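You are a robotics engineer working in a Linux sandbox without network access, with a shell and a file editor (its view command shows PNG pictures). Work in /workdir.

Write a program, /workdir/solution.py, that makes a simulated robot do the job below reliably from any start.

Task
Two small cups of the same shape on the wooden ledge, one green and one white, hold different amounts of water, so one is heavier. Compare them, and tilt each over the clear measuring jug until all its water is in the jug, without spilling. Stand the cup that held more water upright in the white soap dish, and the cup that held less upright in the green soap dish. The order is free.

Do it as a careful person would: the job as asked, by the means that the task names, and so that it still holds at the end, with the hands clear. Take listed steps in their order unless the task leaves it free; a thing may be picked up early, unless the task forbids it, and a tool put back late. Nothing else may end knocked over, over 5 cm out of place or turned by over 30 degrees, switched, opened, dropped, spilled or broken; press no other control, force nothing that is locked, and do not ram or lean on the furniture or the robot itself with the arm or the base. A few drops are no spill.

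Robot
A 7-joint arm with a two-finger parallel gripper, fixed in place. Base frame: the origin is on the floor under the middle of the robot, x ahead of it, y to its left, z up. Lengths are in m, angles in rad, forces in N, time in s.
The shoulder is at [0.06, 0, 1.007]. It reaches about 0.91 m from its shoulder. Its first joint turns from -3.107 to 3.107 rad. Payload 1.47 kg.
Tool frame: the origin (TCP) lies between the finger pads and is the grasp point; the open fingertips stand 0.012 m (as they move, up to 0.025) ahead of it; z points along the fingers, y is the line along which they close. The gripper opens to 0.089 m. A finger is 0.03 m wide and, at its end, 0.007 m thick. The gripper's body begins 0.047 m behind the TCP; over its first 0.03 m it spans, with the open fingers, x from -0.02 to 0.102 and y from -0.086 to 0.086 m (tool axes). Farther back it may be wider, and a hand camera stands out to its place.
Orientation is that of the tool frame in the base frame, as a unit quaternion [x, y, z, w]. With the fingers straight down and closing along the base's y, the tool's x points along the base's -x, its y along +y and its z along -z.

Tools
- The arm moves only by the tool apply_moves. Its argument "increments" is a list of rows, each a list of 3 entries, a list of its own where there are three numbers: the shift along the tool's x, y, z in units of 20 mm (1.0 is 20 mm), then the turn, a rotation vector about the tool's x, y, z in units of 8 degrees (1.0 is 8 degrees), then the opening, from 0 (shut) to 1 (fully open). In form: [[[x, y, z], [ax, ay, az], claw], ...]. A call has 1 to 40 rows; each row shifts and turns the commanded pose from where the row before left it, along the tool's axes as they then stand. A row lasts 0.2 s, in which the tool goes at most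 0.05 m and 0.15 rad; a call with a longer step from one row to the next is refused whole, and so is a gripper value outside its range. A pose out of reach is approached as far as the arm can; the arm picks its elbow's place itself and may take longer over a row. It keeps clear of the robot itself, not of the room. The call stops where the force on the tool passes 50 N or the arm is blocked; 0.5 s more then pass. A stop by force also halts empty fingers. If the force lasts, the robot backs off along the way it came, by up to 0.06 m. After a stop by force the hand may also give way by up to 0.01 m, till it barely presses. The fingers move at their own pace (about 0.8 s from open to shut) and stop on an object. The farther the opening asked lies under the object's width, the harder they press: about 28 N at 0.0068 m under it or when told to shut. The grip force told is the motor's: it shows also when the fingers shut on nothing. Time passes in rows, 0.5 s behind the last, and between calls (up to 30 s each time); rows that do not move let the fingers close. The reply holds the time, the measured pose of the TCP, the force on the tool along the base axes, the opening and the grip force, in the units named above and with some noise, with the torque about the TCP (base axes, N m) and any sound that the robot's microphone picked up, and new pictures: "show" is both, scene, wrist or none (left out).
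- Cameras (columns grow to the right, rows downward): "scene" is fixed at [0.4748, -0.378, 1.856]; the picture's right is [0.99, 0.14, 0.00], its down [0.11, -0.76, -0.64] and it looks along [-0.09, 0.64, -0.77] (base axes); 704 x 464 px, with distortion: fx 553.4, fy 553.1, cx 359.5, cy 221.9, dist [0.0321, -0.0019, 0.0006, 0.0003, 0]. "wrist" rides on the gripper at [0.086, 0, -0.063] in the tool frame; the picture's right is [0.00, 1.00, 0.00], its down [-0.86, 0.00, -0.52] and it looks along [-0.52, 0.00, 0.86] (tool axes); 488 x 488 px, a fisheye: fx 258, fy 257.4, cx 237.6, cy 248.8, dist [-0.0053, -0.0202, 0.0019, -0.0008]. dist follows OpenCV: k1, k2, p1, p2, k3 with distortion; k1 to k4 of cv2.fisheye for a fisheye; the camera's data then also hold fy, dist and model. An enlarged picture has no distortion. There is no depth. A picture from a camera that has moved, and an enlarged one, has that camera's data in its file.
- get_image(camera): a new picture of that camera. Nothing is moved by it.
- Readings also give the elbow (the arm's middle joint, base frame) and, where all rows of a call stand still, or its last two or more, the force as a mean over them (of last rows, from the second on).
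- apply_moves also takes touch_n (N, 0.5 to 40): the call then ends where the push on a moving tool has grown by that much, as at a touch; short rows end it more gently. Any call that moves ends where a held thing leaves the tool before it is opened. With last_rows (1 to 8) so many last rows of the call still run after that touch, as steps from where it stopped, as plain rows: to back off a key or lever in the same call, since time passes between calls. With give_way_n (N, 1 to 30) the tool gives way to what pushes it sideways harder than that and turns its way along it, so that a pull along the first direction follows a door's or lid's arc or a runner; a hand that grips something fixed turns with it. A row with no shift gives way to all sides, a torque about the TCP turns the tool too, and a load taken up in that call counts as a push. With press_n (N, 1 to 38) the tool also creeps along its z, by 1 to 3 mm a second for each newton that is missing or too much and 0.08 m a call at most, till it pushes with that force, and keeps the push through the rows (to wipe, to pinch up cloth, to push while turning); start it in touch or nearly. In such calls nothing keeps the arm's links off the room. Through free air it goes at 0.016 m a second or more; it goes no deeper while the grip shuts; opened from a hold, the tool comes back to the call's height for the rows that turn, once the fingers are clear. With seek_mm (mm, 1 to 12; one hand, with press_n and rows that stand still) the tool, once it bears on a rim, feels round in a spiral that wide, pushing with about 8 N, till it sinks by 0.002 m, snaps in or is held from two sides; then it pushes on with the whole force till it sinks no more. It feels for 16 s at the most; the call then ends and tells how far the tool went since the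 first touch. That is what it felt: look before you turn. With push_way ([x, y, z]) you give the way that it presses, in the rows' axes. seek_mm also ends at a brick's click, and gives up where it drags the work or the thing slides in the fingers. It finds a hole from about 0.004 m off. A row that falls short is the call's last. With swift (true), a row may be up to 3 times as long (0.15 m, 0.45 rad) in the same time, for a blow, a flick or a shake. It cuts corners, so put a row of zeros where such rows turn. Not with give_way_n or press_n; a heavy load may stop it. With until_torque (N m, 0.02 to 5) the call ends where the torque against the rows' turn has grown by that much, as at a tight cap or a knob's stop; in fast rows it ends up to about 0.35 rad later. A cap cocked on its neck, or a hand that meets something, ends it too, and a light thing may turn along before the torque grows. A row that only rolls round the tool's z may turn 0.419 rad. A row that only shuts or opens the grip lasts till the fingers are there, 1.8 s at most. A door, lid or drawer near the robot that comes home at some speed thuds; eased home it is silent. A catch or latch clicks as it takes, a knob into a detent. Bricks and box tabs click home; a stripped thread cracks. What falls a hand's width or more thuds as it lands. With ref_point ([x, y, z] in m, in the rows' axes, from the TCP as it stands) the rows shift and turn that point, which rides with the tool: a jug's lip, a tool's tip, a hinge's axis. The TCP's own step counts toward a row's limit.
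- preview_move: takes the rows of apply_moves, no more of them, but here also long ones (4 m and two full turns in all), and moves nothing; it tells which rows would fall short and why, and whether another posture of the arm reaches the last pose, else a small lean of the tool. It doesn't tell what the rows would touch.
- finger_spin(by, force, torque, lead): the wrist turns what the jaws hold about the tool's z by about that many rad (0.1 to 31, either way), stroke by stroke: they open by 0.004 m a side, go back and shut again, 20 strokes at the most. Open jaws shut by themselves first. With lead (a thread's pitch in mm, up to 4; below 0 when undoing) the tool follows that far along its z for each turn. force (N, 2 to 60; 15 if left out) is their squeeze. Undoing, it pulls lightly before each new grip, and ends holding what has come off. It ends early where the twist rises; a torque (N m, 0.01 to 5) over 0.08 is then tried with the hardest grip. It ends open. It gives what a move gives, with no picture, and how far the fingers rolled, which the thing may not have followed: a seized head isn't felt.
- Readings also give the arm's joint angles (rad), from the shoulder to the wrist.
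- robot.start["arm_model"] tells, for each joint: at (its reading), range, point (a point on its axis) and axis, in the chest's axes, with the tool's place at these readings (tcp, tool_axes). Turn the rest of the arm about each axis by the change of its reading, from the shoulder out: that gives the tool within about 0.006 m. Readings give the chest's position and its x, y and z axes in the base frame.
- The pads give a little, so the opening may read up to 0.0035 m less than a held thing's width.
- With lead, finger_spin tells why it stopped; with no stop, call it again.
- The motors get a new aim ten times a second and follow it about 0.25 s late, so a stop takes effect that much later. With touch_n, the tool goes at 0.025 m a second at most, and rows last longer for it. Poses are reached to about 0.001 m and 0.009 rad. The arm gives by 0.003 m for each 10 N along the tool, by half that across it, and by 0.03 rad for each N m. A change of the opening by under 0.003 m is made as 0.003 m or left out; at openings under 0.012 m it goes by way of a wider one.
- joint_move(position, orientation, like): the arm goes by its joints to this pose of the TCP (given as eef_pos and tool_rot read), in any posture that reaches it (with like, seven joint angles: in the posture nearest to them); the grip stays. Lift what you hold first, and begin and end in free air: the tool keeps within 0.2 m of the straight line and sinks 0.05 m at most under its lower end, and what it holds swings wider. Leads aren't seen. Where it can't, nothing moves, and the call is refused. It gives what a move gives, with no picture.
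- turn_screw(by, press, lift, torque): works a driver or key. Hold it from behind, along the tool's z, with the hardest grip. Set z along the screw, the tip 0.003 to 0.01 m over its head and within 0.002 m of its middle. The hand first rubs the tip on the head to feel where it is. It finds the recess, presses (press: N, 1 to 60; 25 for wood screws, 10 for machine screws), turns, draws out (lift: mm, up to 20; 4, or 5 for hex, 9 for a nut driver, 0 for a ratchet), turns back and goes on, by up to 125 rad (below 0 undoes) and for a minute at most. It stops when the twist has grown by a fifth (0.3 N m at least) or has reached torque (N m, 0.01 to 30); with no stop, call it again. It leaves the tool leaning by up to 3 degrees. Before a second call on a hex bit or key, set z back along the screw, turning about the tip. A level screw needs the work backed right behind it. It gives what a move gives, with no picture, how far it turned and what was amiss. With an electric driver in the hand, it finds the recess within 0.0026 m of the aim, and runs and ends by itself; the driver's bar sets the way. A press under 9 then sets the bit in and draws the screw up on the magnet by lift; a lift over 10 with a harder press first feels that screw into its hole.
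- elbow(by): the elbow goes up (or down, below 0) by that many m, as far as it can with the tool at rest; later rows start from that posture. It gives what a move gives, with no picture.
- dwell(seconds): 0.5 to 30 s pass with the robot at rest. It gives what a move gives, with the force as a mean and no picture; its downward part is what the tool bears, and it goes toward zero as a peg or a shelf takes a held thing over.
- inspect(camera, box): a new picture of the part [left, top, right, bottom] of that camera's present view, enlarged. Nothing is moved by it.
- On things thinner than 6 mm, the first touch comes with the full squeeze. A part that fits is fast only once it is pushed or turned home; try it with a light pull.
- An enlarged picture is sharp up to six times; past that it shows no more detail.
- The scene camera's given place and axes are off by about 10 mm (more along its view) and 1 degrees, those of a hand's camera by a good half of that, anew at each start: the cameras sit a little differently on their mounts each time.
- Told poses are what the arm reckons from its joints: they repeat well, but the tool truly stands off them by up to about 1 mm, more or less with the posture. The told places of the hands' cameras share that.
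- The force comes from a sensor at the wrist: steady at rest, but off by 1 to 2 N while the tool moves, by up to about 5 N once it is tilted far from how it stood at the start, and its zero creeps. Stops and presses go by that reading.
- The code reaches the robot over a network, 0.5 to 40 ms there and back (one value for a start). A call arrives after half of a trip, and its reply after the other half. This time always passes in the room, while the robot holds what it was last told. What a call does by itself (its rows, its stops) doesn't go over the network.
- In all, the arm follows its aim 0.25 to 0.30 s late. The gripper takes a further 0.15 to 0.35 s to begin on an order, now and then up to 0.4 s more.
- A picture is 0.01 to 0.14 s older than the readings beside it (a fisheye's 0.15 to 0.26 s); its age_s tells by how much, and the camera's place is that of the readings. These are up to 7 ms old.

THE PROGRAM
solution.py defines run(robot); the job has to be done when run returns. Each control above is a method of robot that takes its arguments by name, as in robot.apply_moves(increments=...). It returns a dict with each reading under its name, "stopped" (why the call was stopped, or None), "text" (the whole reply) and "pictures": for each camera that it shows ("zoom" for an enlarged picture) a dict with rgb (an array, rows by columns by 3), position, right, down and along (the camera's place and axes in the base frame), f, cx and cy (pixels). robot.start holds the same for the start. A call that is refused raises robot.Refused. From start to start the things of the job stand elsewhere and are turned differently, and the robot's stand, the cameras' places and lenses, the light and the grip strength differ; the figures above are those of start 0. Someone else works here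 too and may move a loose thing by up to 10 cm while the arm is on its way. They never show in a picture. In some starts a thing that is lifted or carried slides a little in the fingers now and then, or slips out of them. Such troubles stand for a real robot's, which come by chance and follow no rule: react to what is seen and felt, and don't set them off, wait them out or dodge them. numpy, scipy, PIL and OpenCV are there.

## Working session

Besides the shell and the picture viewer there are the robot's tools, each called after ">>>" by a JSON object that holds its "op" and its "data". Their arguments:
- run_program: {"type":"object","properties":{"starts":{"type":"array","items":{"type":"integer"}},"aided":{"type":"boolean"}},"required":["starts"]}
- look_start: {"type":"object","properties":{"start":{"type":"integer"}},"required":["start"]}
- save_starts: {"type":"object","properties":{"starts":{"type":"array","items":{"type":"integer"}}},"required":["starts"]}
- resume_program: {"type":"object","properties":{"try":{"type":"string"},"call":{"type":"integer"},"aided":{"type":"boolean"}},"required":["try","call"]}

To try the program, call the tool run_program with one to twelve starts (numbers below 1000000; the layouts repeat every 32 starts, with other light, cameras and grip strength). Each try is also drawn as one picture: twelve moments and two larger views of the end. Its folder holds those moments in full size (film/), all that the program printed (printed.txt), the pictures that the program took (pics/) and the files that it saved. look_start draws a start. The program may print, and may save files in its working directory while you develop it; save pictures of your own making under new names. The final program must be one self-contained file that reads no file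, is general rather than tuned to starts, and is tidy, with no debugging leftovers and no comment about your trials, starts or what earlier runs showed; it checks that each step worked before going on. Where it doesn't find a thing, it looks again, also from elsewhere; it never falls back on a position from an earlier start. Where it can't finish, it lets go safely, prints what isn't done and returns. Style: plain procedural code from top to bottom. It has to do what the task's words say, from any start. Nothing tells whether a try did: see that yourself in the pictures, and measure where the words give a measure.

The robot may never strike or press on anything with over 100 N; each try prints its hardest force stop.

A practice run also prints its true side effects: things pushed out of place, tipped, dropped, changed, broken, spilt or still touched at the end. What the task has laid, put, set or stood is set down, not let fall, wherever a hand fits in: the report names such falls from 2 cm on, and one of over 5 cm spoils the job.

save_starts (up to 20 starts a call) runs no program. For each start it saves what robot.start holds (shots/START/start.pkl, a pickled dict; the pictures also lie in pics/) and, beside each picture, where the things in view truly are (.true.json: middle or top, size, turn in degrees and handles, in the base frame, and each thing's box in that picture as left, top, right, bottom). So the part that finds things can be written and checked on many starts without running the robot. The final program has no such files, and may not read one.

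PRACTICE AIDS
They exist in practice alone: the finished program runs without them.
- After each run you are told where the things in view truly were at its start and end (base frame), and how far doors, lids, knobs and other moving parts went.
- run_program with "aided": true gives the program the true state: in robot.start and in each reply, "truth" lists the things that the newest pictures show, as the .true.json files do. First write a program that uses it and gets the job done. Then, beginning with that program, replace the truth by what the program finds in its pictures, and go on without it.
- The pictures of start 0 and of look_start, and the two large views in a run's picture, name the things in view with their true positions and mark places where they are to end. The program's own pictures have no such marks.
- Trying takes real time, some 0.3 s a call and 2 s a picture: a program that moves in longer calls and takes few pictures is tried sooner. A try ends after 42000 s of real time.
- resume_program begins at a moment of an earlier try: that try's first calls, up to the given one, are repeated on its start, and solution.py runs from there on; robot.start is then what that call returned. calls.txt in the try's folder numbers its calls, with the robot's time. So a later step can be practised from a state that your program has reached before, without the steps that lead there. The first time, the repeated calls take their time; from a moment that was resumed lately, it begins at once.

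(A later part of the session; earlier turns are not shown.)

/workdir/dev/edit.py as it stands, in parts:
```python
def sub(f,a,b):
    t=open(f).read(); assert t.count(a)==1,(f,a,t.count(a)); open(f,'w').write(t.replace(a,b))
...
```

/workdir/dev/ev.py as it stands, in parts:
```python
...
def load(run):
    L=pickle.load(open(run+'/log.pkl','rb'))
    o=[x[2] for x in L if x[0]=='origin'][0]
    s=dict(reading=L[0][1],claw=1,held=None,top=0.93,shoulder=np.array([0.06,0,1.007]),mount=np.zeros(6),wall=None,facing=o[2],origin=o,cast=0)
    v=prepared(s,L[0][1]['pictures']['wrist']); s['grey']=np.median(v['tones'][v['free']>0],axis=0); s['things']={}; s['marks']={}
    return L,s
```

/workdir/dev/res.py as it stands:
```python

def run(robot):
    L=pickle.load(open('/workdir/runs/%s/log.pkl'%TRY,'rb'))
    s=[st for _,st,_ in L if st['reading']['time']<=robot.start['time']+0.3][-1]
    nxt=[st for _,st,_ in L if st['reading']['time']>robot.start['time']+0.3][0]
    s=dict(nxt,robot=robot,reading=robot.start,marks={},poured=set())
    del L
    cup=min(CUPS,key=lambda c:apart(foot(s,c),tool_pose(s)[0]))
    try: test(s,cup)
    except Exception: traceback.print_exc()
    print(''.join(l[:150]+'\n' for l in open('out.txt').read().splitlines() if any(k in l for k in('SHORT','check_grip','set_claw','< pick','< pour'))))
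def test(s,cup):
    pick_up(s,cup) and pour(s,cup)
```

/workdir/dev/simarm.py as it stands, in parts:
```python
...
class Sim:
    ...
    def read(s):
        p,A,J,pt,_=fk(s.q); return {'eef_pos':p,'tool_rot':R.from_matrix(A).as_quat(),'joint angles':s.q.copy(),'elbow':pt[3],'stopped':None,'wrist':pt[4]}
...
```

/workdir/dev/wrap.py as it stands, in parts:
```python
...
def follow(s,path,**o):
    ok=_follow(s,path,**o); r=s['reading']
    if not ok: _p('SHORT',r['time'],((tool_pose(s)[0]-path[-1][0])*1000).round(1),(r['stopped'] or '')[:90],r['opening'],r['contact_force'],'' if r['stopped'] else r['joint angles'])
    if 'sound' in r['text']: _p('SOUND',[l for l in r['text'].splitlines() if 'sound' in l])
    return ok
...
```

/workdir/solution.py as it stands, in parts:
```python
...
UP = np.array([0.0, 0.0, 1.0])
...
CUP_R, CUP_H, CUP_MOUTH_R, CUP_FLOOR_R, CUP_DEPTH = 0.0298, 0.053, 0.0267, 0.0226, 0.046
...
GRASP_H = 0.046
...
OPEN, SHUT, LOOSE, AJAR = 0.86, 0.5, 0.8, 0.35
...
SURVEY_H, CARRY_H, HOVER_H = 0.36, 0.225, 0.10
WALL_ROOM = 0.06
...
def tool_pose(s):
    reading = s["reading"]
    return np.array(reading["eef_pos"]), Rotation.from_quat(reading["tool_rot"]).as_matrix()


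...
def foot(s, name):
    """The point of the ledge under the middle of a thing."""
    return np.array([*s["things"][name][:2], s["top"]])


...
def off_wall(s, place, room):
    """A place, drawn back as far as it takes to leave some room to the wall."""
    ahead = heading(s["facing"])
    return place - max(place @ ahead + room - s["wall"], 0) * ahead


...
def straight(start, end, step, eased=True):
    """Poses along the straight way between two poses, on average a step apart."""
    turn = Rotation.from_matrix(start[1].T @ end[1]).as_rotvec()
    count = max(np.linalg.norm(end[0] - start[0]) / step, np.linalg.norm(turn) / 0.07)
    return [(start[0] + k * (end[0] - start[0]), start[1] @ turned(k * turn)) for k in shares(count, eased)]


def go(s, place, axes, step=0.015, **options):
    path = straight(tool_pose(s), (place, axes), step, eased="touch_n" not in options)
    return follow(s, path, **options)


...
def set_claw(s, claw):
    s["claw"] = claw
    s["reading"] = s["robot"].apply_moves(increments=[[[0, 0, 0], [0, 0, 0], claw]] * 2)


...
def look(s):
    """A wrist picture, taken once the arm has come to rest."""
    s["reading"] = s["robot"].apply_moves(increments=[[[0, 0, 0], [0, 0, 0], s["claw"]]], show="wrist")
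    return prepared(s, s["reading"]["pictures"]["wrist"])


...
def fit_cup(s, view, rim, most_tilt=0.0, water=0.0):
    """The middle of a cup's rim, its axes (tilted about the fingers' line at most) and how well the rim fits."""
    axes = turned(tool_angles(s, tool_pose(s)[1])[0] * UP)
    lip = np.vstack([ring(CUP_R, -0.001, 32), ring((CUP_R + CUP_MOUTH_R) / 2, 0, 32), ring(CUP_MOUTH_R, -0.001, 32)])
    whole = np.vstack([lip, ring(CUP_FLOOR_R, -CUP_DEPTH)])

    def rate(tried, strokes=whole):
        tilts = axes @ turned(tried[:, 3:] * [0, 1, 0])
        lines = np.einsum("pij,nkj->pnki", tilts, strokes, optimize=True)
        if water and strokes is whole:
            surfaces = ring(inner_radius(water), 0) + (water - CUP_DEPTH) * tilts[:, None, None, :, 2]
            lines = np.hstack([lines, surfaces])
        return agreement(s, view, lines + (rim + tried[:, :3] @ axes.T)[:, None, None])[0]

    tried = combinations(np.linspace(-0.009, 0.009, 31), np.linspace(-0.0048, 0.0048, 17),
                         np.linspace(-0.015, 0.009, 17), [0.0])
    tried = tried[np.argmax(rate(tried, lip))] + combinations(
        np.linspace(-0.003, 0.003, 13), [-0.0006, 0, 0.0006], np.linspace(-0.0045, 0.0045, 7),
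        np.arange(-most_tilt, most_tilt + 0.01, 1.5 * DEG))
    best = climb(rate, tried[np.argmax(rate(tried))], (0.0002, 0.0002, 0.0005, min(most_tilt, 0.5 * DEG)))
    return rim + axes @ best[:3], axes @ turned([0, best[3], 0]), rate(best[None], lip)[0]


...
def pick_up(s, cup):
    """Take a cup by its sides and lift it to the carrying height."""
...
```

```bash
cd /workdir && (cat src/*.py dev/wrap.py dev/res.py; echo "TRY='025_start146'"; echo "GRASP_H=0.034") > solution.py && tail -3 solution.py
```

```text
    pick_up(s,cup) and pour(s,cup)
TRY='025_start146'
GRASP_H=0.034
```

>>> {"op": "resume_program", "data": {"try": "025_start146", "call": 39}}

```text
start 146: the program ran to its end; ended at 127 s after 19 calls; force stops 0; side effects: candle cup is still touched; picture: runs/027_start146/film.png
truly, at the start (base frame, m): candle cup middle [0.491, 0.143, 0.956], turned -105.0 degrees; measuring jug middle [0.428, 0.293, 1.002], turned -154.0 degrees; soap dish middle [0.608, 0.099, 0.941], turned 45.0 degrees; candle cup middle [0.311, 0.417, 0.956], turned -72.0 degrees; soap dish middle [0.202, 0.455, 0.941], turned -137.0 degrees; toilet roll middle [0.091, 0.555, 1.172], turned -25.0 degrees; toilet roll middle [0.094, 0.582, 1.075], turned 25.0 degrees; white hand towel middle [-0.128, 0.685, 1.317], its own corners [[-0.172, 0.633, 1.156], [-0.153, 0.641, 0.986], [-0.18, 0.764, 1.305], [-0.122, 0.685, 1.695]], 10% lying open; air freshener can middle [0.183, 0.629, 1.075], turned 105.0 degrees; toilet roll middle [0.081, 0.588, 0.978], turned -15.0 degrees
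truly, at the end (base frame, m): candle cup middle [0.491, 0.143, 0.956], turned -105.0 degrees; measuring jug middle [0.428, 0.293, 1.002], turned -154.0 degrees; soap dish middle [0.608, 0.099, 0.941], turned 45.0 degrees; candle cup middle [0.422, 0.301, 1.123], turned -157.0 degrees; soap dish middle [0.202, 0.455, 0.941], turned -137.0 degrees; air freshener can middle [0.183, 0.629, 1.075], turned 105.0 degrees; toilet roll middle [0.091, 0.555, 1.172], turned -25.0 degrees; toilet roll middle [0.094, 0.582, 1.075], turned 25.0 degrees
   < set_claw (0.5) None [0.0548, 24.6, [0.3, 0.3, 1.0]]
   < check_grip (white cup) ({},0.014) held [ 13.4 -12.8] 44.2
 < pick_up  True 
   < check_grip (white cup) ({},0.014) held [ 13.4 -12.6] 44.2
   < check_grip (white cup) ({},-0.0005) held [ 14.7 -14.8] 47.4
 < pour  True
```

```bash
cd /workdir && cat runs/026_start146/out.txt | cut -c1-200; echo ----; cat runs/027_start146/out.txt | cut -c1-200; echo; grep -h "set_claw (0.5)" runs/02[2-5]*/out.txt | awk '{print $5}' | tr -d '[,' | sort | uniq -c | head -40; ls runs/027_start146 runs/027_start146/pics
```

```text
 > pick_up (white cup) t 89.3
   < still_there ({},white cup) True ([0.312 0.418 0.   ],0.8121,0.92578125)
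   < set_claw (0.5) None [0.0548, 28.3, [-0.2, 0.7, 0.9]]
   SHORT 99.9 [ -0.6  -1.  -36.5] stopped in row 14: the held thing left the tool; the commanded pose is now the measured on 0.0439 [-0.2, 0.3, 0.2] 
 < pick_up  False 
----
 > pick_up (white cup) t 89.3
   < still_there ({},white cup) True ([0.312 0.419 0.   ],0.8507,0.7916667)
   < set_claw (0.5) None [0.0548, 24.6, [0.3, 0.3, 1.0]]
     < fit_cup ({},[0.311 0.417 1.173],0.4189,0.0135) ([0.312 0.418 1.172],,0.6533) 
     < water_depth ({},[0.312 0.418 1.172],) 0.014 
   < check_grip (white cup) ({},0.014) held [ 13.4 -12.8] 44.2
 < pick_up  True 
 > pour (white cup) t 102.7
   < freest_pour (white cup) ([-0.785  0.     0.014],0.01035) way -90 room 0.0104
   RAISE_ELBOW [0.274, -0.541, 0.693, 2.204, -0.281, 0.792, 0.932] -> [0.744, -0.41, 0.335, 2.18, -0.597, 0.894, 1.157] None laden
     < fit_cup ({},[0.422 0.3   1.146],0.4189,0.0135) ([0.422 0.3   1.146],,0.6278) 
     < water_depth ({},[0.422 0.3   1.146],) 0.014 
   < check_grip (white cup) ({},0.014) held [ 13.4 -12.6] 44.2
   < still_there ({},clear jug) True ([0.442 0.3   3.571],0.8989,0.3955821)
     < fit_cup ({},[0.423 0.301 1.146],0.4189,0) ([0.423 0.301 1.148],,0.6754) 
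     < water_depth ({},[0.423 0.301 1.148],) -0.0005 
   < check_grip (white cup) ({},-0.0005) held [ 14.7 -14.8] 47.4
 < pour  True 

      1 0.0547
      4 0.0548
      2 0.0553
      1 0.0559
      3 0.056
      1 0.0562
      1 0.0563
      3 0.0564
      2 0.0568
      1 0.0575
      3 0.0576
      1 0.0579
      3 0.058
      2 0.0581
      1 0.0582
      6 0.0583
      7 0.0584
      2 0.0585
      1 0.0588
      4 0.0591
     28 0.0592
      1 0.0593
runs/027_start146:
calls.txt
film
film.png
out.txt
pics
printed.txt
solution.py

runs/027_start146/pics:
054_zoom.json
054_zoom.png
057_wrist.json
057_wrist.png
063_wrist.json
063_wrist.png
064_zoom.json
064_zoom.png
070_wrist.json
070_wrist.png
071_zoom.json
071_zoom.png
077_wrist.json
077_wrist.png
078_zoom.json
078_zoom.png
```

```bash
cd /workdir && grep -l "no longer" runs/*/printed.txt | while read f; do d=$(dirname $f); echo $d; grep -h "SHORT.*\(left\|leaves\|held\)" $d/out.txt 2>/dev/null | cut -c1-200; done
```

```text
runs/013_start6
     SHORT 164.2 [  0.2   0.6 -84.7] stopped in row 10: the held thing left the tool; the commanded pose is now the measured on 0.0445 [-0.4, -0.4, 1.7] 
runs/014_start14
     SHORT 91.6 [ -0.6   0.1 -59.2] stopped in row 12: the held thing left the tool; the commanded pose is now the measured on 0.0439 [-0.2, -0.3, -0.3] 
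runs/023_start47
     SHORT 132.4 [  5.5   5.6 -87.3] stopped in row 10: the held thing left the tool; the commanded pose is now the measured on 0.0441 [-0.1, 0.1, 0.4] 
runs/025_start135
     SHORT 176.8 [   5.1    4.6 -123.4] stopped in row 7: the held thing left the tool; the commanded pose is now the measured one 0.0449 [-0.1, 0.0, 0.5] 
runs/025_start143
     SHORT 98.6 [   7.1    7.6 -115.4] stopped in row 8: the held thing left the tool; the commanded pose is now the measured one 0.044 [-0.3, 0.3, -0.4] 
runs/025_start146
     SHORT 100.6 [ -1.2   0.1 -37.8] stopped in row 14: the held thing left the tool; the commanded pose is now the measured on 0.0449 [0.1, 0.2, 0.5] 
     SHORT 146.8 [  -0.     0.1 -104.5] stopped in row 9: the held thing left the tool; the commanded pose is now the measured one 0.0449 [-0.4, 0.9, 0.1] 
runs/026_start146
   SHORT 99.9 [ -0.6  -1.  -36.5] stopped in row 14: the held thing left the tool; the commanded pose is now the measured on 0.0439 [-0.2, 0.3, 0.2] 
```

```bash
cd /workdir && cat > dev/m1.py <<'E'
import glob,re,sys
for d in sorted(glob.glob('runs/%s_start*'%sys.argv[1])):
    try: L=open(d+'/out.txt').read().splitlines()
    except: continue
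    cur=None; rows=[]
    for l in L:
        if '> pick_up' in l: cup=l.split('(')[1].split()[0]
        if 'set_claw (0.5)' in l:
            m=re.search(r'\[([\d.]+), ([\d.]+)',l); cur=[cup,m.group(1),m.group(2)]; rows.append(cur)
        if cur is not None and 'check_grip' in l and 'held' in l: cur.append(re.sub(r'\s+',' ',l.split('held')[1].split('TRUE')[0]).strip())
        if cur is not None and 'left the tool' in l: cur.append('OUT')
    for r in rows: print(d[5:],*r[:3],' | '.join(r[3:]))
E
python3 dev/m1.py '02[2-5]'
```

```text
022_start64 white 0.0592 24.2 [ 5.3 -4. ] 44.3 | [ 5.4 -4.7] 44.2 | [ 5.6 -4.6] 45.1 | [ 5.5 -4.1] 45.1
022_start64 green 0.0575 23.4 [ 4.7 -4. ] 44.5 | [ 4.7 -4.4] 44.6 | [ 4.6 -4.2] 45.1 | [ 4.7 -4.5] 45.2
022_start65 white 0.0548 24.8 [ 4.7 -4.4] 44.5 | [ 4.9 -4.4] 44.5 | [ 4.9 -4.1] 45.1 | [ 4.8 -4.2] 45.2
022_start65 green 0.0591 28.7 [ 4.9 -5. ] 45.2 | [ 4.5 -5.2] 44.9 | [ 4.4 -5.1] 45.2 | [ 4.7 -4.9] 45.0
022_start67 white 0.0592 27.6 [ 4.9 -3.6] 44.0 | [ 4.5 -4. ] 44.2 | [ 4.3 -3.6] 44.7 | [ 4.5 -3.8] 44.8
022_start67 green 0.0564 27.9 [ 4.8 -4. ] 45.4 | [ 4.9 -3.8] 45.1 | [ 4.9 -3.8] 44.8 | [ 4.6 -3.6] 45.0
022_start70 white 0.0591 26.9 [ 4.5 -4.8] 44.2 | [ 4.3 -4.5] 44.4 | [ 4. -4.6] 45.2 | [ 3.9 -4.8] 45.3
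022_start70 green 0.0579 26.7 [ 4.8 -3.9] 44.9 | [ 4.9 -3.5] 43.3 | [ 4. -3.5] 44.9 | [ 4.4 -3.6] 44.8
022_start72 white 0.0584 27.9 [ 4.2 -4.1] 44.7 | [ 3.8 -4. ] 44.9 | [ 4. -4.1] 45.3 | [ 4. -4.3] 45.5
022_start72 green 0.0581 28.2 [ 5.2 -5.5] 45.3 | [ 5.3 -5.6] 45.3 | [ 5.5 -5.4] 45.2 | [ 5.1 -5.3] 45.6
022_start74 white 0.0584 27.9 [ 5.6 -4.3] 44.6 | [ 5.5 -4. ] 44.9 | [ 5.6 -4.1] 45.6 | [ 5.3 -4.4] 45.1
022_start74 green 0.0591 28.1 [ 5. -3.1] 45.0 | [ 4.8 -3.2] 45.4 | [ 4.7 -3.1] 44.6 | [ 5.2 -2.7] 44.8
022_start75 white 0.0592 28.1 [ 4.5 -4.1] 45.7 | [ 4. -4.1] 45.1 | [ 3.9 -4.2] 46.3 | [ 4.1 -4.5] 46.3
022_start75 green 0.0592 27.6 [ 3.4 -5. ] 46.9 | [ 3.6 -5.1] 46.4 | [ 3.3 -5. ] 46.2 | [ 3.4 -4.8] 46.2
022_start76 white 0.0593 27.5 [ 4. -2.4] 44.3 | [ 3.7 -2.5] 44.7 | [ 3.6 -2.6] 44.9 | [ 3.5 -2.4] 45.1
022_start76 green 0.0583 27.9 [ 3.5 -3.8] 45.2 | [ 3.6 -3.6] 45.5 | [ 3.4 -3.5] 44.8 | [ 3.6 -3.5] 45.1
022_start77 white 0.0592 28.2 [ 5.6 -4. ] 44.3 | [ 5.8 -3.8] 44.6 | [ 5.5 -4.1] 45.5 | [ 5.5 -4.3] 45.3
022_start77 green 0.0592 28.1 [ 4.7 -4.4] 45.0 | [ 4.8 -4.3] 44.9 | [ 4.4 -4.3] 45.2 | [ 4.4 -4.4] 45.1
022_start78 white 0.0581 27.5 [-0.3 1.8] 43.9 | [-0.3 1.9] 43.8 | [-0.7 1.8] 44.8 | [-0.8 2.2] 44.8
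022_start78 green 0.0548 26.4 [ 4.2 -5. ] 44.9 | [ 4.4 -4.9] 45.1 | [ 4.3 -4.8] 44.9 | [ 5.5 -8.5] 48.4
022_start79 white 0.0592 28.2 [ 4.8 -4. ] 44.6 | [ 4.4 -4.2] 45.2 | [ 4.6 -4.1] 45.4 | [ 4.3 -3.9] 45.3
022_start79 green 0.0592 28.1 [ 3.5 -4.4] 44.5 | [ 3.7 -4.6] 45.4 | [ 3.5 -4.5] 45.2 | [ 3.1 -4.6] 45.3
022_start83 white 0.0592 21.3 [ 4.8 -3.3] 44.0 | [ 4.9 -3.6] 44.2 | [ 4.6 -3.1] 45.0 | [ 4.5 -3.1] 45.1
022_start83 green 0.0592 20.3 [ 5.5 -4.4] 45.4 | [ 5. -4.6] 45.4 | [ 4.8 -4.5] 45.5 | [ 5.2 -4.3] 45.5
023_start108 white 0.0592 27.6 [ 5.6 -3.4] 44.7 | [ 5.7 -3.5] 44.8 | [ 3. -5.] 47.3 | [ 3.4 -4.9] 48.1 | [ 2.4 -5.7] 48.7 | [-6.9 -8.2] 52.4
023_start108 green 0.0592 28.0 [ 4.1 -4.5] 45.4 | [ 4.1 -4.2] 44.7 | [ 4.1 -4.2] 45.6 | [ 4.1 -4.1] 45.3 | [ 3.9 -4.3] 45.4 | [ 3.6 -4.2] 45.4
023_start110 white 0.058 28.1 [ 4.8 -4.5] 44.6 | [ 4.8 -4.3] 44.5 | [ 4.7 -4.4] 44.6 | [ 4.6 -4.5] 45.3 | [ 5.1 -4.2] 45.2 | [ 4.7 -4.3] 45.3
023_start110 green 0.0553 26.9 [ 4. -5.2] 45.9 | [ 4.1 -4.9] 45.4 | [ 4.2 -5.1] 45.7 | [ 4.2 -5. ] 45.3 | [ 4.4 -4.7] 45.0 | [ 4.4 -4.9] 45.3
023_start112 white 0.0584 28.2 [ 4. -4.7] 45.3 | [ 3.7 -4.3] 45.4 | [ 3.8 -4.6] 45.1 | [ 3.5 -4.5] 46.5 | [ 3.4 -4.6] 46.3 | [ 3.1 -4.7] 46.7
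023_start112 green 0.056 28.0 [ 4.3 -4. ] 45.5 | [ 3.9 -4.1] 46.0 | [ 3.5 -3.9] 45.7 | [ 2.8 -5.4] 50.1 | [ 2.7 -9.4] 54.0 | [ -0.1 -11.7] 55.9
023_start47 white 0.0588 28.3 OUT
023_start47 white 0.0592 27.9 [ 4. -3.2] 44.4 | [ 4. -3.2] 44.3 | [ 1.3 -5.3] 47.8 | [ 0.7 -5.3] 49.6 | [-5.5 -9.4] 54.1 | [-13.2 -14.4] 64.2 | [-13.2 -14.4] 64.2 | [-18.3 -28.4] 76.4
023_start47 white 0.0592 28.1 [ 3.4 -5. ] 46.3 | [ 2.6 -5.8] 46.9
023_start47 green 0.0592 28.2 [ 4.5 -4. ] 45.0 | [ 4.2 -3.9] 45.7 | [ 3.8 -4.4] 45.6 | [ 3.2 -4.4] 46.4 | [ 2.1 -5.8] 47.6 | [ 1.3 -6.9] 49.0
023_start66 white 0.0583 28.3 [ 3.9 -4.3] 44.3 | [ 4.1 -4.1] 44.5 | [ 3.6 -4.8] 45.0 | [ 2.7 -4.4] 46.0 | [ 2.9 -4.2] 46.1 | [ 2.1 -4.6] 46.7
023_start66 green 0.0583 27.9 [ 3.5 -3.5] 45.3 | [ 3.4 -3.4] 45.5 | [ 3. -3.9] 45.5 | [ 2.7 -3.8] 46.0 | [ -0.5 -17.5] 62.0
023_start66 green 0.0553 27.3 [ 4.2 -3.5] 45.2 | [ 4.2 -3.3] 44.8
023_start69 white 0.0564 28.4 [ 4.5 -5. ] 44.3 | [ 4.5 -4.7] 44.3 | [-6.1 -8.6] 53.8 | [-6.5 -8.9] 56.8 | [ -5.2 -10.9] 62.0 | [ -8. -14.6] 67.8
023_start69 green 0.0592 27.8 [ 5.4 -4.3] 45.5 | [ 5.2 -4.4] 45.8 | [ 3.8 -5.5] 47.6 | [ 4. -5.5] 47.2 | [ 4. -5.] 47.4 | [-1.3 -6. ] 52.7
024_start104 white 0.0592 27.8 [ 5.3 -4. ] 44.9 | [ 5.6 -3.7] 44.9 | [ 5.8 -3.6] 44.8 | [ 5.3 -3.9] 45.2 | [ 5.1 -4.1] 45.2 | [ 5.3 -4. ] 45.2
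024_start104 green 0.056 27.9 [ 4.9 -3.7] 45.1 | [ 5. -3.6] 45.5 | [ 4.8 -3.7] 45.1 | [ 4.7 -3.1] 44.7 | [ 4.7 -3.2] 45.0 | [ 4.9 -3.3] 45.0
024_start105 white 0.0592 24.6 [ 4.5 -4.6] 44.4 | [ 4.8 -4.4] 44.6 | [ 5.1 -4.1] 44.5 | [ 4.3 -4.6] 45.0 | [ 3.9 -4.3] 46.1 | [ 3.2 -5.2] 47.1 | [ 2.1 -5.5] 47.8
024_start105 green 0.0592 25.0 [ 3.6 -4. ] 45.3 | [ 3.5 -4. ] 45.3 | [ 3.1 -4.1] 45.3 | [ 3.5 -4. ] 45.1 | [ 3.3 -4.3] 45.1 | [ 2.4 -5.1] 46.6
024_start111 white 0.0592 28.4 [ 4.7 -4.9] 44.1 | [ 4.8 -4.7] 44.1 | [ 3.4 -5.8] 45.9 | [ 2.9 -6. ] 48.1 | [ 2.4 -6.3] 48.5 | [ 1.9 -6.5] 49.1
024_start111 green 0.0576 28.3 [ 4.5 -4.5] 46.0 | [ 4.7 -4. ] 44.5 | [ 4.3 -4.5] 46.0 | [ 4.3 -4.1] 45.4 | [ 3.8 -4.5] 45.7 | [ 5.2 -7.5] 49.2
024_start114 white 0.0548 25.7 [ 4.5 -4.4] 45.5 | [ 4.4 -4.6] 45.1 | [ 4.4 -4.5] 45.2 | [ 4.3 -4.5] 45.3 | [ 3.9 -4.6] 45.4 | [ 7.1 -13.1] 51.7
024_start114 green 0.0591 27.6 [ 4.4 -4.7] 45.6 | [ 2.4 -5.4] 47.3 | [ 3. -5.2] 46.8 | [ 0.1 -4.7] 48.7 | [ 2.2 -6. ] 49.0 | [ 3.4 -3.8] 46.5
024_start98 white 0.0584 27.0 [ 4.1 -4.1] 44.5 | [ 4.1 -4.4] 44.7 | [ 3.7 -4.6] 44.7 | [ 3.5 -4.2] 45.6 | [ 3.8 -4.7] 45.5 | [ 3.7 -4.7] 45.8
024_start98 green 0.0584 27.2 [ 4. -4.5] 44.7 | [ 4. -4.8] 45.4 | [ 3.9 -4.9] 45.1 | [ 3.8 -4.9] 44.9 | [ 4.2 -4.6] 45.0 | [ 3.9 -4.8] 44.9
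024_start99 white 0.0559 28.1 [ 5. -3.9] 44.4 | [ 4.7 -4.3] 44.8 | [ 4.6 -4.2] 44.5 | [ 4.4 -3.7] 45.3 | [ 4. -3.7] 45.6 | [ 4.3 -4. ] 45.4
024_start99 green 0.058 28.0 [ 4.1 -4.5] 45.6 | [ 4.3 -4.1] 44.5 | [ 4. -4.4] 46.4 | [ 3.9 -4.3] 46.1 | [ 3.9 -4.3] 45.7 | [ 3.6 -4.5] 45.9
025_start130 white 0.0585 20.7 [ 5.5 -4.1] 43.7 | [ 5.7 -4.4] 43.7 | [ 4.9 -4.3] 44.9 | [ 5.1 -4.4] 45.1
025_start130 green 0.0585 21.0 [ 5.7 -5.3] 45.7 | [ 5.6 -5.3] 45.7 | [ 5.6 -5.5] 45.5 | [ 5.7 -4.7] 45.6
025_start132 white 0.0592 27.5 [ 4.9 -4.3] 44.0 | [ 5.2 -4.1] 44.0 | [ 4.9 -4.1] 44.8 | [ 4.7 -4.1] 44.7
025_start132 green 0.0584 27.7 [ 4.7 -4.2] 45.0 | [ 4.8 -4.4] 45.2 | [ 4.5 -4.1] 44.3 | [ 4.5 -3.9] 44.3
025_start133 white 0.0564 28.2 [ 5.4 -3.6] 43.7 | [ 5.3 -3.6] 44.2 | [ 5.3 -3.5] 45.2 | [ 5.7 -3.7] 45.0
025_start133 green 0.0592 27.9 [ 3.8 -3.7] 45.3 | [ 4. -3.8] 44.9 | [ 3.4 -3.7] 45.0 | [ 4.1 -3.8] 45.0
025_start134 white 0.0592 28.1 [ 4.2 -3.9] 44.5 | [ 4.1 -4.2] 44.7 | [ 3.7 -4. ] 45.3 | [ 4.2 -3.9] 45.6
025_start134 green 0.0583 28.0 [ 4.4 -3.5] 44.3 | [ 4. -3.6] 44.8 | [ 4.1 -3.8] 45.0 | [ 4.1 -3.8] 44.9
025_start135 white 0.058 20.2 [ 4.2 -3.7] 44.4 | [ 4.1 -4. ] 44.9 | [ 3.9 -3.6] 46.5 | [ 3.7 -3.4] 46.3
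025_start135 green 0.0568 19.8 OUT
025_start135 green 0.0547 19.5 [ 4.3 -5.2] 45.8 | [ 3.8 -7.3] 48.4 | [ 3.9 -7.5] 48.9 | [-0.3 -9.4] 57.8
025_start136 white 0.0582 27.5 [ 4.8 -3.3] 44.7 | [ 4.7 -3.4] 44.5 | [ 4.4 -3.5] 45.0 | [ 4.4 -3.6] 45.1
025_start136 green 0.0576 28.6 [ 5. -3.7] 45.8 | [ 4.8 -3.9] 45.7 | [ 4.7 -4. ] 45.1 | [ 5.1 -3.7] 45.3
025_start137 white 0.0592 27.4 [ 4.2 -3.8] 44.5 | [ 4.1 -4. ] 44.4 | [ 4. -4.] 45.2 | [ 4. -4.] 45.4
025_start137 green 0.0563 27.8 [ 4.2 -5. ] 45.6 | [ 4.3 -5.1] 45.1 | [ 4.1 -4.5] 44.6 | [ 4. -4.8] 44.7
025_start142 white 0.0584 28.7 [ 4.9 -3.9] 44.2 | [ 5.3 -3.8] 44.1 | [ 4.9 -4.3] 45.1 | [ 4.9 -4.1] 44.9
025_start142 green 0.0568 27.2 [ 4.2 -3.4] 44.1 | [ 4.1 -4.1] 45.2 | [ 4.1 -4.1] 45.0 | [ 4.3 -3.9] 45.1
025_start143 white 0.0592 27.8 OUT
025_start143 white 0.0576 28.2 [ 4.8 -3.7] 44.4 | [ 4.8 -3.9] 44.5 | [ 4.4 -4.4] 45.9 | [ 4.3 -6.7] 52.0
025_start143 green 0.0592 27.9 [ 4.5 -4.7] 45.5 | [ 2.9 -5.7] 46.4 | [ 2.1 -6.2] 47.5 | [ 2.3 -6.3] 47.7
025_start144 white 0.0583 28.0 [ 4.3 -4.7] 45.2 | [ 4.5 -4.7] 45.1 | [ 3.6 -5. ] 46.7 | [ 3.7 -5.2] 46.6
025_start144 green 0.056 28.0 [ 4.9 -4. ] 44.9 | [ 5.1 -4.2] 45.8 | [ 4.2 -3.9] 45.6 | [ 5.5 -5.7] 47.0
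025_start145 white 0.0562 27.9 [ 5.6 -3.6] 44.2 | [ 5.6 -3.6] 44.5 | [ 5.4 -3.3] 45.1 | [ 5.7 -3.5] 45.1
025_start145 green 0.0583 27.6 [ 4.1 -4.4] 45.8 | [ 4. -4.3] 47.0 | [ 3.5 -4.1] 47.1 | [ 3.4 -4.5] 47.1
025_start146 white 0.0548 25.7 OUT
025_start146 green 0.0592 28.0 OUT
025_start146 green 0.0592 27.8 [ 4.9 -4.6] 45.2 | [ 4.5 -5.1] 46.2 | [ 4.6 -4.8] 45.7 | [ 4.4 -4.5] 45.9
```

```bash
cd /workdir && for t in 025_start135 025_start143 025_start146; do echo $t; grep -n "> pick_up\|> hover_over\|left the tool" runs/$t/out.txt | cut -c1-90; done; sed -n 36,48p runs/025_start146/calls.txt | cut -c1-150; echo; awk 'NR>34 && NR<48' runs/025_start143/calls.txt | cut -c1-150
```

```text
025_start135
4: > hover_over (green cup) t 52.0
13: > hover_over (white cup) t 63.7
23:   > pick_up (white cup) t 82.0
59:   > pick_up (green cup) t 153.2
60:     > hover_over (green cup) t 153.2
71:     SHORT 176.8 [   5.1    4.6 -123.4] stopped in row 7: the held thing left the tool;
74:   > pick_up (green cup) t 183.4
75:     > hover_over (green cup) t 183.4
025_start143
4: > hover_over (green cup) t 58.4
13: > hover_over (white cup) t 70.8
23:   > pick_up (white cup) t 87.8
26:     SHORT 98.6 [   7.1    7.6 -115.4] stopped in row 8: the held thing left the tool; 
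29:   > pick_up (white cup) t 106.5
30:     > hover_over (white cup) t 106.5
74:   > pick_up (green cup) t 191.3
75:     > hover_over (green cup) t 191.3
025_start146
9: > hover_over (green cup) t 58.9
18: > hover_over (white cup) t 70.6
29:   > pick_up (white cup) t 89.2
32:     SHORT 100.6 [ -1.2   0.1 -37.8] stopped in row 14: the held thing left the tool; t
38:   > pick_up (green cup) t 121.3
39:     > hover_over (green cup) t 121.3
51:     SHORT 146.8 [  -0.     0.1 -104.5] stopped in row 9: the held thing left the tool;
54:   > pick_up (green cup) t 154.7
55:     > hover_over (green cup) t 154.7
36 82.4 s apply_moves
37 88.4 s apply_moves
38 89.2 s apply_moves
39 89.3 s inspect
40 90.8 s apply_moves
41 93.8 s apply_moves
42 94.5 s apply_moves
43 96.2 s apply_moves
44 97.5 s apply_moves
45 100.6 s apply_moves
46 102.2 s apply_moves
47 104.6 s apply_moves
48 105.3 s apply_moves

35 87.8 s inspect
36 89.4 s apply_moves
37 92.3 s apply_moves
38 93.1 s apply_moves
39 94.7 s apply_moves
40 96.2 s apply_moves
41 98.6 s apply_moves
42 101.7 s apply_moves
43 104.1 s apply_moves
44 104.8 s apply_moves
45 105.8 s apply_moves
46 106.5 s apply_moves
47 109.2 s apply_moves
```

```bash
cd /workdir && (cat src/*.py dev/wrap.py dev/res.py; echo "TRY='025_start143'"; echo "GRASP_H=0.034") > solution.py; grep inspect runs/025_start135/calls.txt; grep inspect runs/025_start146/calls.txt
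```

```text
24 63.8 s inspect
33 82.0 s inspect
41 95.0 s inspect
48 105.9 s inspect
53 119.7 s inspect
61 135.3 s inspect
78 167.4 s inspect
92 193.5 s inspect
100 206.6 s inspect
105 214.4 s inspect
110 228.4 s inspect
119 247.8 s inspect
30 70.7 s inspect
39 89.3 s inspect
67 136.7 s inspect
84 166.0 s inspect
92 179.1 s inspect
97 187.7 s inspect
102 201.7 s inspect
111 221.1 s inspect
```

>>> {"op": "resume_program", "data": {"try": "025_start143", "call": 35}}

```text
start 143: the program ran to its end; ended at 113 s after 14 calls; force stops 0; side effects: candle cup tipped; candle cup was dropped, not set down; picture: runs/028_start143/film.png
truly, at the start (base frame, m): candle cup middle [0.664, 0.278, 0.956], turned -169.0 degrees; measuring jug middle [0.513, 0.348, 1.002], turned 47.0 degrees; soap dish middle [0.746, 0.17, 0.941], turned 71.0 degrees; candle cup middle [0.465, 0.496, 0.956], turned 92.0 degrees; soap dish middle [0.303, 0.515, 0.941], turned -169.0 degrees
truly, at the end (base frame, m): candle cup middle [0.664, 0.278, 0.956], turned -169.0 degrees; measuring jug middle [0.502, 0.353, 1.003], turned 70.0 degrees; soap dish middle [0.746, 0.17, 0.941], turned 71.0 degrees; candle cup middle [0.502, 0.325, 0.96], turned 150.0 degrees; soap dish middle [0.303, 0.515, 0.941], turned -169.0 degrees; air freshener can middle [0.278, 0.675, 1.075], turned 105.0 degrees; toilet roll middle [0.186, 0.602, 1.172], turned -25.0 degrees; toilet roll middle [0.189, 0.629, 1.075], turned 25.0 degrees
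The white cup is no longer in the fingers.
   < set_claw (0.5) None [0.0592, 27.6, [-0.8, 0.9, 0.6]]
   < check_grip (white cup) ({},None) held [ 4.5 -4. ] 51.6
 < pick_up  True 
   SHORT 110.2 [-1.4  2.4  4.5]  0.058 [-1.1, 3.0, 6.4] [-1.166, -0.463, 1.848, 1.468, -0.222, 1.297, 1.3]
   SHORT 113.2 [-2.7  6.6 -3.7] stopped in row 6: the held thing left the tool; the commanded pose is now the measured one 0.0448 [-0.4, 0.2, -0.5] 
 < pour  False
```

```bash
cd /workdir && cat runs/028_start143/out.txt | cut -c1-200; ls runs/028_start143/pics; python3 - <<'E'
import glob
from PIL import Image
fs=sorted(glob.glob('/workdir/runs/028_start143/pics/*.png'))
ims=[Image.open(f).resize((488,488)) for f in fs]
W=Image.new('RGB',(488*len(ims),488))
for i,m in enumerate(ims): W.paste(m,(488*i,0))
W.save('/workdir/dev/m2.png'); print(fs)
E
```

```text
 > pick_up (white cup) t 87.8
   < still_there ({},white cup) True ([0.468 0.497 0.   ],0.7831,0.7916667)
   < set_claw (0.5) None [0.0592, 27.6, [-0.8, 0.9, 0.6]]
     < fit_cup ({},[0.447 0.477 1.172],0.4189,0.013) ([0.444 0.479 1.159],,0.3956) 
     < water_depth ({},[0.444 0.479 1.159],) None 
   < check_grip (white cup) ({},None) held [ 4.5 -4. ] 51.6
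 < pick_up  True 
 > pour (white cup) t 101.5
   < freest_pour (white cup) ([-0.959  0.     0.   ],0.0208) way -100 room 0.0208
   RAISE_ELBOW [-0.794, -0.264, 1.616, 1.731, -0.372, 0.956, 1.08] -> [-0.855, -0.164, 1.74, 1.721, -0.504, 0.997, 1.161] None laden
   SHORT 110.2 [-1.4  2.4  4.5]  0.058 [-1.1, 3.0, 6.4] [-1.166, -0.463, 1.848, 1.468, -0.222, 1.297, 1.3]
   RAISE_ELBOW [-1.166, -0.463, 1.848, 1.468, -0.222, 1.297, 1.3] -> [-1.175, -0.456, 1.861, 1.466, -0.23, 1.299, 1.306] None laden
   SHORT 113.2 [-2.7  6.6 -3.7] stopped in row 6: the held thing left the tool; the commanded pose is now the measured one 0.0448 [-0.4, 0.2, -0.5] 
 < pour  False 
048_zoom.json
048_zoom.png
052_wrist.json
052_wrist.png
057_wrist.json
057_wrist.png
058_zoom.json
058_zoom.png
['/workdir/runs/028_start143/pics/048_zoom.png', '/workdir/runs/028_start143/pics/052_wrist.png', '/workdir/runs/028_start143/pics/057_wrist.png', '/workdir/runs/028_start143/pics/058_zoom.png']
```

View /workdir/dev/m2.png

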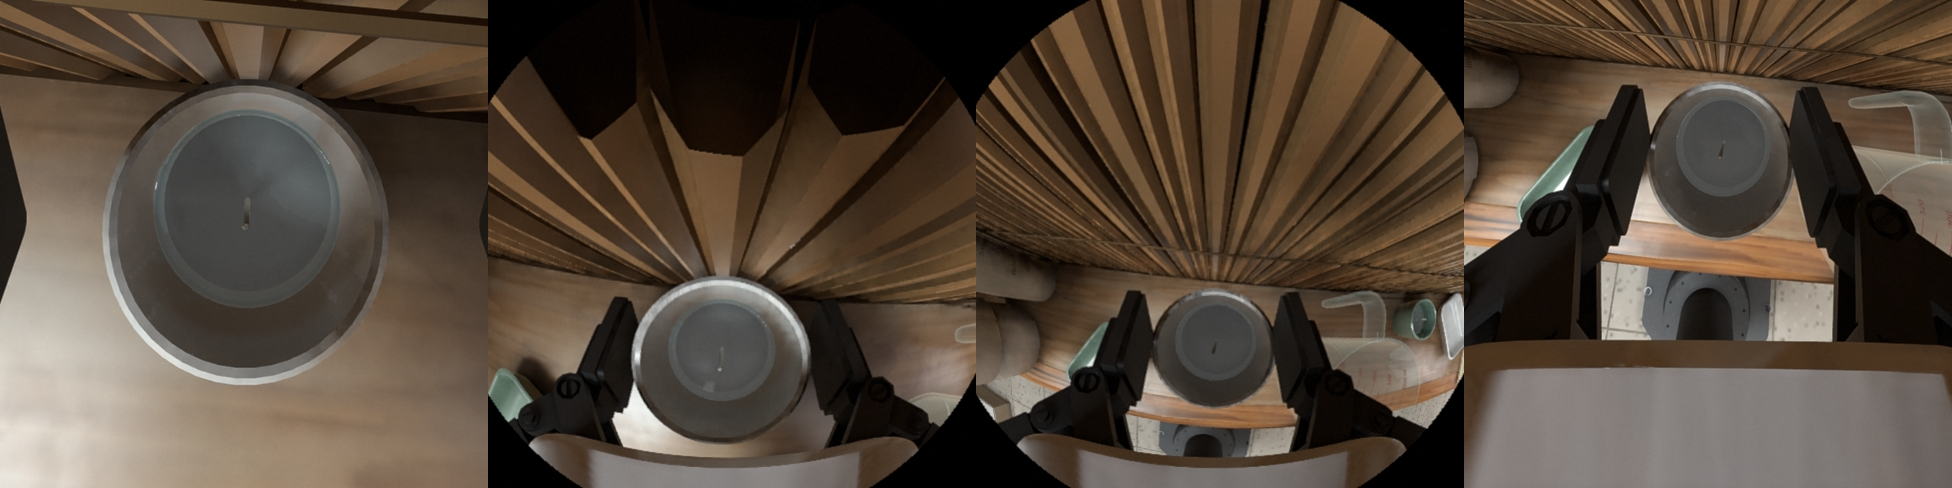

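```bash
cd /workdir && cp -r src src_v25 && cat dev/edit.py && grep -h "fit_cup.*0.4189" runs/02[2-5]*/out.txt | sed 's/.*,,//; s/).*//' | sort -n | awk '{a[NR]=$1} END{print NR; for(i=1;i<=14;i++) printf "%s ",a[i]; print "median",a[int(NR/2)]}'; python3 - <<'E'
import pickle,numpy as np
L=pickle.load(open('/workdir/dev/layouts.pkl','rb'))
print(type(L), len(L)); k=list(L)[0] if isinstance(L,dict) else 0
x=L[k]; print({a:(b if a!='reading' and a!='tall' else '..') for a,b in x.items()} if isinstance(x,dict) else x)
E
```

```text
def sub(f,a,b):
    t=open(f).read(); assert t.count(a)==1,(f,a,t.count(a)); open(f,'w').write(t.replace(a,b))
def block(f,a,b,new):
    t=open(f).read(); i=t.index(a); j=t.index(b,i+1) if b else len(t); open(f,'w').write(t[:i]+new+t[j:])
A,B,C,D,E,W,I='src/a_head.py','src/b_move.py','src/c_see.py','src/d_find.py','src/e_job.py','dev/wrap.py','dev/inject.py'
338
0.2715 0.382 0.4596 0.462 0.465 0.4663 0.4822 0.4832 0.4859 0.4969 0.5051 0.5068 0.5195 0.5218 median 0.6467
<class 'list'> 20
{'k': 0, 'wall': 0.612, 'facing': np.float64(0.7853981633974483), 'things': {'white dish': array([0.643     , 0.064     , 0.78539816]), 'green cup': array([0.53      , 0.132     , 1.81514242]), 'clear jug': array([ 0.46174139,  0.27562495, -2.565634  ]), 'white cup': array([0.368     , 0.384     , 2.82743339]), 'green dish': array([0.275    , 0.472    , 2.8099801])}}
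```

```bash
cd /workdir && python3 - <<'E'
import pickle,numpy as np
L=pickle.load(open('/workdir/dev/layouts.pkl','rb'))
for x in L:
    t=x['things']; out=[]
    for c in('green cup','white cup'):
        best=9
        for d in('green dish','white dish'):
            y=t[d][2]; o=t[c][:2]-t[d][:2]; u=abs(o@[np.cos(y),np.sin(y)])-.055; v=abs(o@[-np.sin(y),np.cos(y)])-.0395
            best=min(best,np.hypot(max(u,0),max(v,0))-.03)
        out.append(round(best*1000))
    print(x['k'],out,[round((np.degrees(t[d][2]-x['facing']))%180-90) for d in('green dish','white dish')])
E
python3 - <<'E'
import sys; sys.path.insert(0,'/workdir/dev')
import os; os.chdir('/workdir')
from edit import *
sub(D,"np.linspace(-0.015, 0.009, 17), [0.0])","np.arange(-0.045 if most_tilt else -0.015, 0.01, 0.0015), [0.0])")
E
cat > dev/res2.py <<'E'
def test(s,cup):
    pick_up(s,cup)
E
(cat src/*.py dev/wrap.py dev/res.py dev/res2.py; echo "TRY='025_start143'"; echo "GRASP_H=0.031") > solution.py; grep -n "> pick_up\|left the tool" runs/023_start47/out.txt runs/013_start6/out.txt runs/014_start14/out.txt| cut -c1-100; for t in 023_start47 013_start6 014_start14; do grep inspect runs/$t/calls.txt | head -8; done
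```

```text
0 [58, 33] [26, -90]
1 [29, 58] [-74, -90]
2 [20, 120] [-28, -90]
3 [66, 62] [-3, -90]
4 [39, 30] [-90, -90]
5 [67, 57] [81, 60]
6 [31, 58] [83, -87]
7 [38, 51] [75, -67]
8 [53, 85] [29, -90]
9 [28, 26] [69, 82]
10 [51, 47] [66, -90]
11 [41, 34] [-81, -81]
12 [31, 71] [-79, 84]
13 [42, 49] [74, -76]
14 [44, 81] [-80, 62]
15 [46, 71] [56, -64]
16 [37, 70] [-69, 80]
17 [41, 34] [-65, -86]
18 [45, 33] [88, -90]
19 [31, 67] [-49, -90]
runs/023_start47/out.txt:39:   > pick_up (white cup) t 121.7
runs/023_start47/out.txt:42:     SHORT 132.4 [  5.5   5.6 -87.3] stopped in row 10: the held thing l
runs/023_start47/out.txt:45:   > pick_up (white cup) t 139.8
runs/023_start47/out.txt:118:   > pick_up (white cup) t 341.1
runs/023_start47/out.txt:151:   > pick_up (green cup) t 395.0
runs/013_start6/out.txt:20:   > pick_up (white cup) t 75.2
runs/013_start6/out.txt:52:   > pick_up (green cup) t 138.1
runs/013_start6/out.txt:62:     SHORT 164.2 [  0.2   0.6 -84.7] stopped in row 10: the held thing le
runs/013_start6/out.txt:64:   > pick_up (green cup) t 166.8
runs/014_start14/out.txt:21:   > pick_up (white cup) t 80.9
runs/014_start14/out.txt:23:     SHORT 91.6 [ -0.6   0.1 -59.2] stopped in row 12: the held thing le
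runs/014_start14/out.txt:25:   > pick_up (white cup) t 93.6
runs/014_start14/out.txt:72:   > pick_up (green cup) t 191.2
28 82.9 s inspect
45 121.8 s inspect
61 149.7 s inspect
69 162.8 s inspect
72 168.9 s inspect
81 193.8 s inspect
86 207.9 s inspect
91 221.3 s inspect
16 56.6 s inspect
23 75.3 s inspect
31 88.5 s inspect
34 93.8 s inspect
39 107.6 s inspect
44 122.6 s inspect
57 153.9 s inspect
70 181.2 s inspect
18 62.0 s inspect
25 81.0 s inspect
38 110.7 s inspect
46 123.6 s inspect
49 128.1 s inspect
56 147.4 s inspect
61 161.2 s inspect
66 175.0 s inspect
```

>>> {"op": "resume_program", "data": {"try": "025_start143", "call": 35, "aided": true}}

```text
start 143: the program ran to its end; ended at 102 s after 8 calls; force stops 0; side effects: candle cup is still touched; picture: runs/029_start143/film.png
truly, at the start (base frame, m): candle cup middle [0.664, 0.278, 0.956], turned -169.0 degrees; measuring jug middle [0.513, 0.348, 1.002], turned 47.0 degrees; soap dish middle [0.746, 0.17, 0.941], turned 71.0 degrees; candle cup middle [0.465, 0.496, 0.956], turned 92.0 degrees; soap dish middle [0.303, 0.515, 0.941], turned -169.0 degrees
truly, at the end (base frame, m): candle cup middle [0.664, 0.278, 0.956], turned -169.0 degrees; measuring jug middle [0.513, 0.348, 1.002], turned 47.0 degrees; soap dish middle [0.746, 0.17, 0.941], turned 71.0 degrees; candle cup middle [0.445, 0.476, 1.151], turned 91.0 degrees; soap dish middle [0.303, 0.515, 0.941], turned -169.0 degrees; air freshener can middle [0.278, 0.675, 1.075], turned 105.0 degrees; toilet roll middle [0.186, 0.602, 1.172], turned -25.0 degrees; toilet roll middle [0.189, 0.629, 1.075], turned 25.0 degrees; toilet roll middle [0.176, 0.634, 0.978], turned -15.0 degrees; tall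 pillar candle middle [0.196, 0.749, 1.025], turned 45.0 degrees
   < set_claw (0.5) None [0.0592, 27.9, [-0.9, 0.7, 0.2]]
   < check_grip (white cup) ({},0.0135) held [ 16.4 -15.6] 44.6 TRUE tilt 1 pitch 45.2 [-3.1 -0.1  0.8]
 < pick_up  True
```

```bash
cd /workdir && cat > dev/res3.py <<'E'
def test(s,cup):
    base, axes = foot(s, cup), tool_pose(s)[1]
    place = base + GRASP_H * UP
    go(s, base + HOVER_H * UP, axes); go(s, place, axes, 0.005, touch_n=4); look(s)
    set_claw(s, SHUT)
    go(s, off_wall(s, place + 0.008 * UP, CUP_R + 0.014), axes, 0.004)
    path=straight(tool_pose(s),(off_wall(s, base + CARRY_H * UP, WALL_ROOM), axes),0.01)
    for a,b in ((0,8),(8,10),(10,12),(12,13),(13,14),(14,30)):
        follow(s,path[a:b],show='wrist'); r=s['reading']; p,A=tool_pose(s)
        t=min([t for t in r['truth'] if t['name']=='candle cup'],key=lambda t:np.linalg.norm(t['centre']-p))
        print(b,r['time'],'lift',round((p[2]-place[2])*1000),r['opening'],r['grip_force'],t['tilt'],((t['centre']-p)*1000).round(1),r['stopped'])
        if r['stopped']: break
E
(cat src/*.py dev/wrap.py dev/res.py dev/res3.py; echo "TRY='025_start146'") > solution.py
```

```text
(no output)
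```

>>> {"op": "resume_program", "data": {"try": "025_start146", "call": 39, "aided": true}}

```text
start 146: the program ran to its end; ended at 104 s after 11 calls; force stops 0; side effects: candle cup is still touched; picture: runs/030_start146/film.png
truly, at the start (base frame, m): candle cup middle [0.491, 0.143, 0.956], turned -105.0 degrees; measuring jug middle [0.428, 0.293, 1.002], turned -154.0 degrees; soap dish middle [0.608, 0.099, 0.941], turned 45.0 degrees; candle cup middle [0.311, 0.417, 0.956], turned -72.0 degrees; soap dish middle [0.202, 0.455, 0.941], turned -137.0 degrees; toilet roll middle [0.091, 0.555, 1.172], turned -25.0 degrees; toilet roll middle [0.094, 0.582, 1.075], turned 25.0 degrees; white hand towel middle [-0.128, 0.685, 1.317], its own corners [[-0.172, 0.633, 1.156], [-0.153, 0.641, 0.986], [-0.18, 0.764, 1.305], [-0.122, 0.685, 1.695]], 10% lying open; air freshener can middle [0.183, 0.629, 1.075], turned 105.0 degrees; toilet roll middle [0.081, 0.588, 0.978], turned -15.0 degrees
truly, at the end (base frame, m): candle cup middle [0.491, 0.143, 0.956], turned -105.0 degrees; measuring jug middle [0.428, 0.293, 1.002], turned -154.0 degrees; soap dish middle [0.608, 0.099, 0.941], turned 45.0 degrees; candle cup middle [0.317, 0.423, 1.109], turned -71.0 degrees; soap dish middle [0.202, 0.455, 0.941], turned -137.0 degrees; air freshener can middle [0.183, 0.629, 1.075], turned 105.0 degrees; toilet roll middle [0.091, 0.555, 1.172], turned -25.0 degrees; toilet roll middle [0.094, 0.582, 1.075], turned 25.0 degrees; toilet roll middle [0.081, 0.588, 0.978], turned -15.0 degrees; tall pillar candle middle [0.101, 0.702, 1.025], turned 45.0 degrees
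8 99.1 lift 73 0.0552 26.5 17 [  4.8   4.7 -44.9] None
10 100.1 lift 101 0.0552 26.7 17 [  4.9   5.3 -45.1] None
12 101.1 lift 127 0.0552 26.6 18 [  5.3   4.5 -45.6] None
13 101.8 lift 139 0.0552 26.4 17 [  5.5   5.  -44.6] None
14 102.6 lift 152 0.0552 26.3 17 [  4.8   4.9 -45.2] None
30 104.2 lift 179 0.0552 26.8 17 [  4.7   4.8 -44.9] None
 < set_claw (0.5) None [0.0548, 25.8, [-0.4, 0.5, 0.8]]
```

```bash
cd /workdir && (cat src/*.py dev/wrap.py dev/res.py dev/res2.py; echo "TRY='025_start135'"; echo "GRASP_H=0.031") > solution.py
```

```text
(no output)
```

>>> {"op": "resume_program", "data": {"try": "025_start135", "call": 78, "aided": true}}

```text
start 135: the program ran to its end; ended at 181 s after 8 calls; force stops 0; side effects: candle cup is still touched; picture: runs/031_start135/film.png
truly, at the start (base frame, m): candle cup middle [0.605, 0.191, 0.956], turned -93.0 degrees; measuring jug middle [0.457, 0.247, 1.002], turned 67.0 degrees; soap dish middle [0.639, 0.06, 0.941], turned 68.0 degrees; candle cup middle [0.304, 0.361, 0.956], turned -6.0 degrees; soap dish middle [0.274, 0.483, 0.941], turned -150.0 degrees; toilet roll middle [0.117, 0.529, 1.172], turned -25.0 degrees; toilet roll middle [0.12, 0.556, 1.075], turned 25.0 degrees; air freshener can middle [0.209, 0.602, 1.075], turned 105.0 degrees
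truly, at the end (base frame, m): candle cup middle [0.602, 0.185, 1.116], turned -86.0 degrees; measuring jug middle [0.457, 0.247, 1.002], turned 67.0 degrees; soap dish middle [0.639, 0.06, 0.941], turned 68.0 degrees; candle cup middle [0.275, 0.484, 0.96], turned 9.0 degrees; soap dish middle [0.274, 0.483, 0.941], turned -150.0 degrees; beige face flannel middle [0.759, -0.044, 0.933], its own corners [[0.887, -0.052, 0.933], [0.771, 0.081, 0.933], [0.636, -0.035, 0.933], [0.753, -0.168, 0.933]], 100% lying open
   < set_claw (0.5) None [0.0556, 19.3, [0.8, -0.1, 0.3]]
   < check_grip (green cup) ({},0.028) held [-9.   9.3] 45.0 TRUE tilt 0 pitch 44.7 [-26.4  -0.3  25.5]
 < pick_up  True
```

```bash
cd /workdir && (cat src/*.py dev/wrap.py dev/res.py dev/res2.py; echo "TRY='023_start47'"; echo "GRASP_H=0.031") > solution.py
```

```text
(no output)
```

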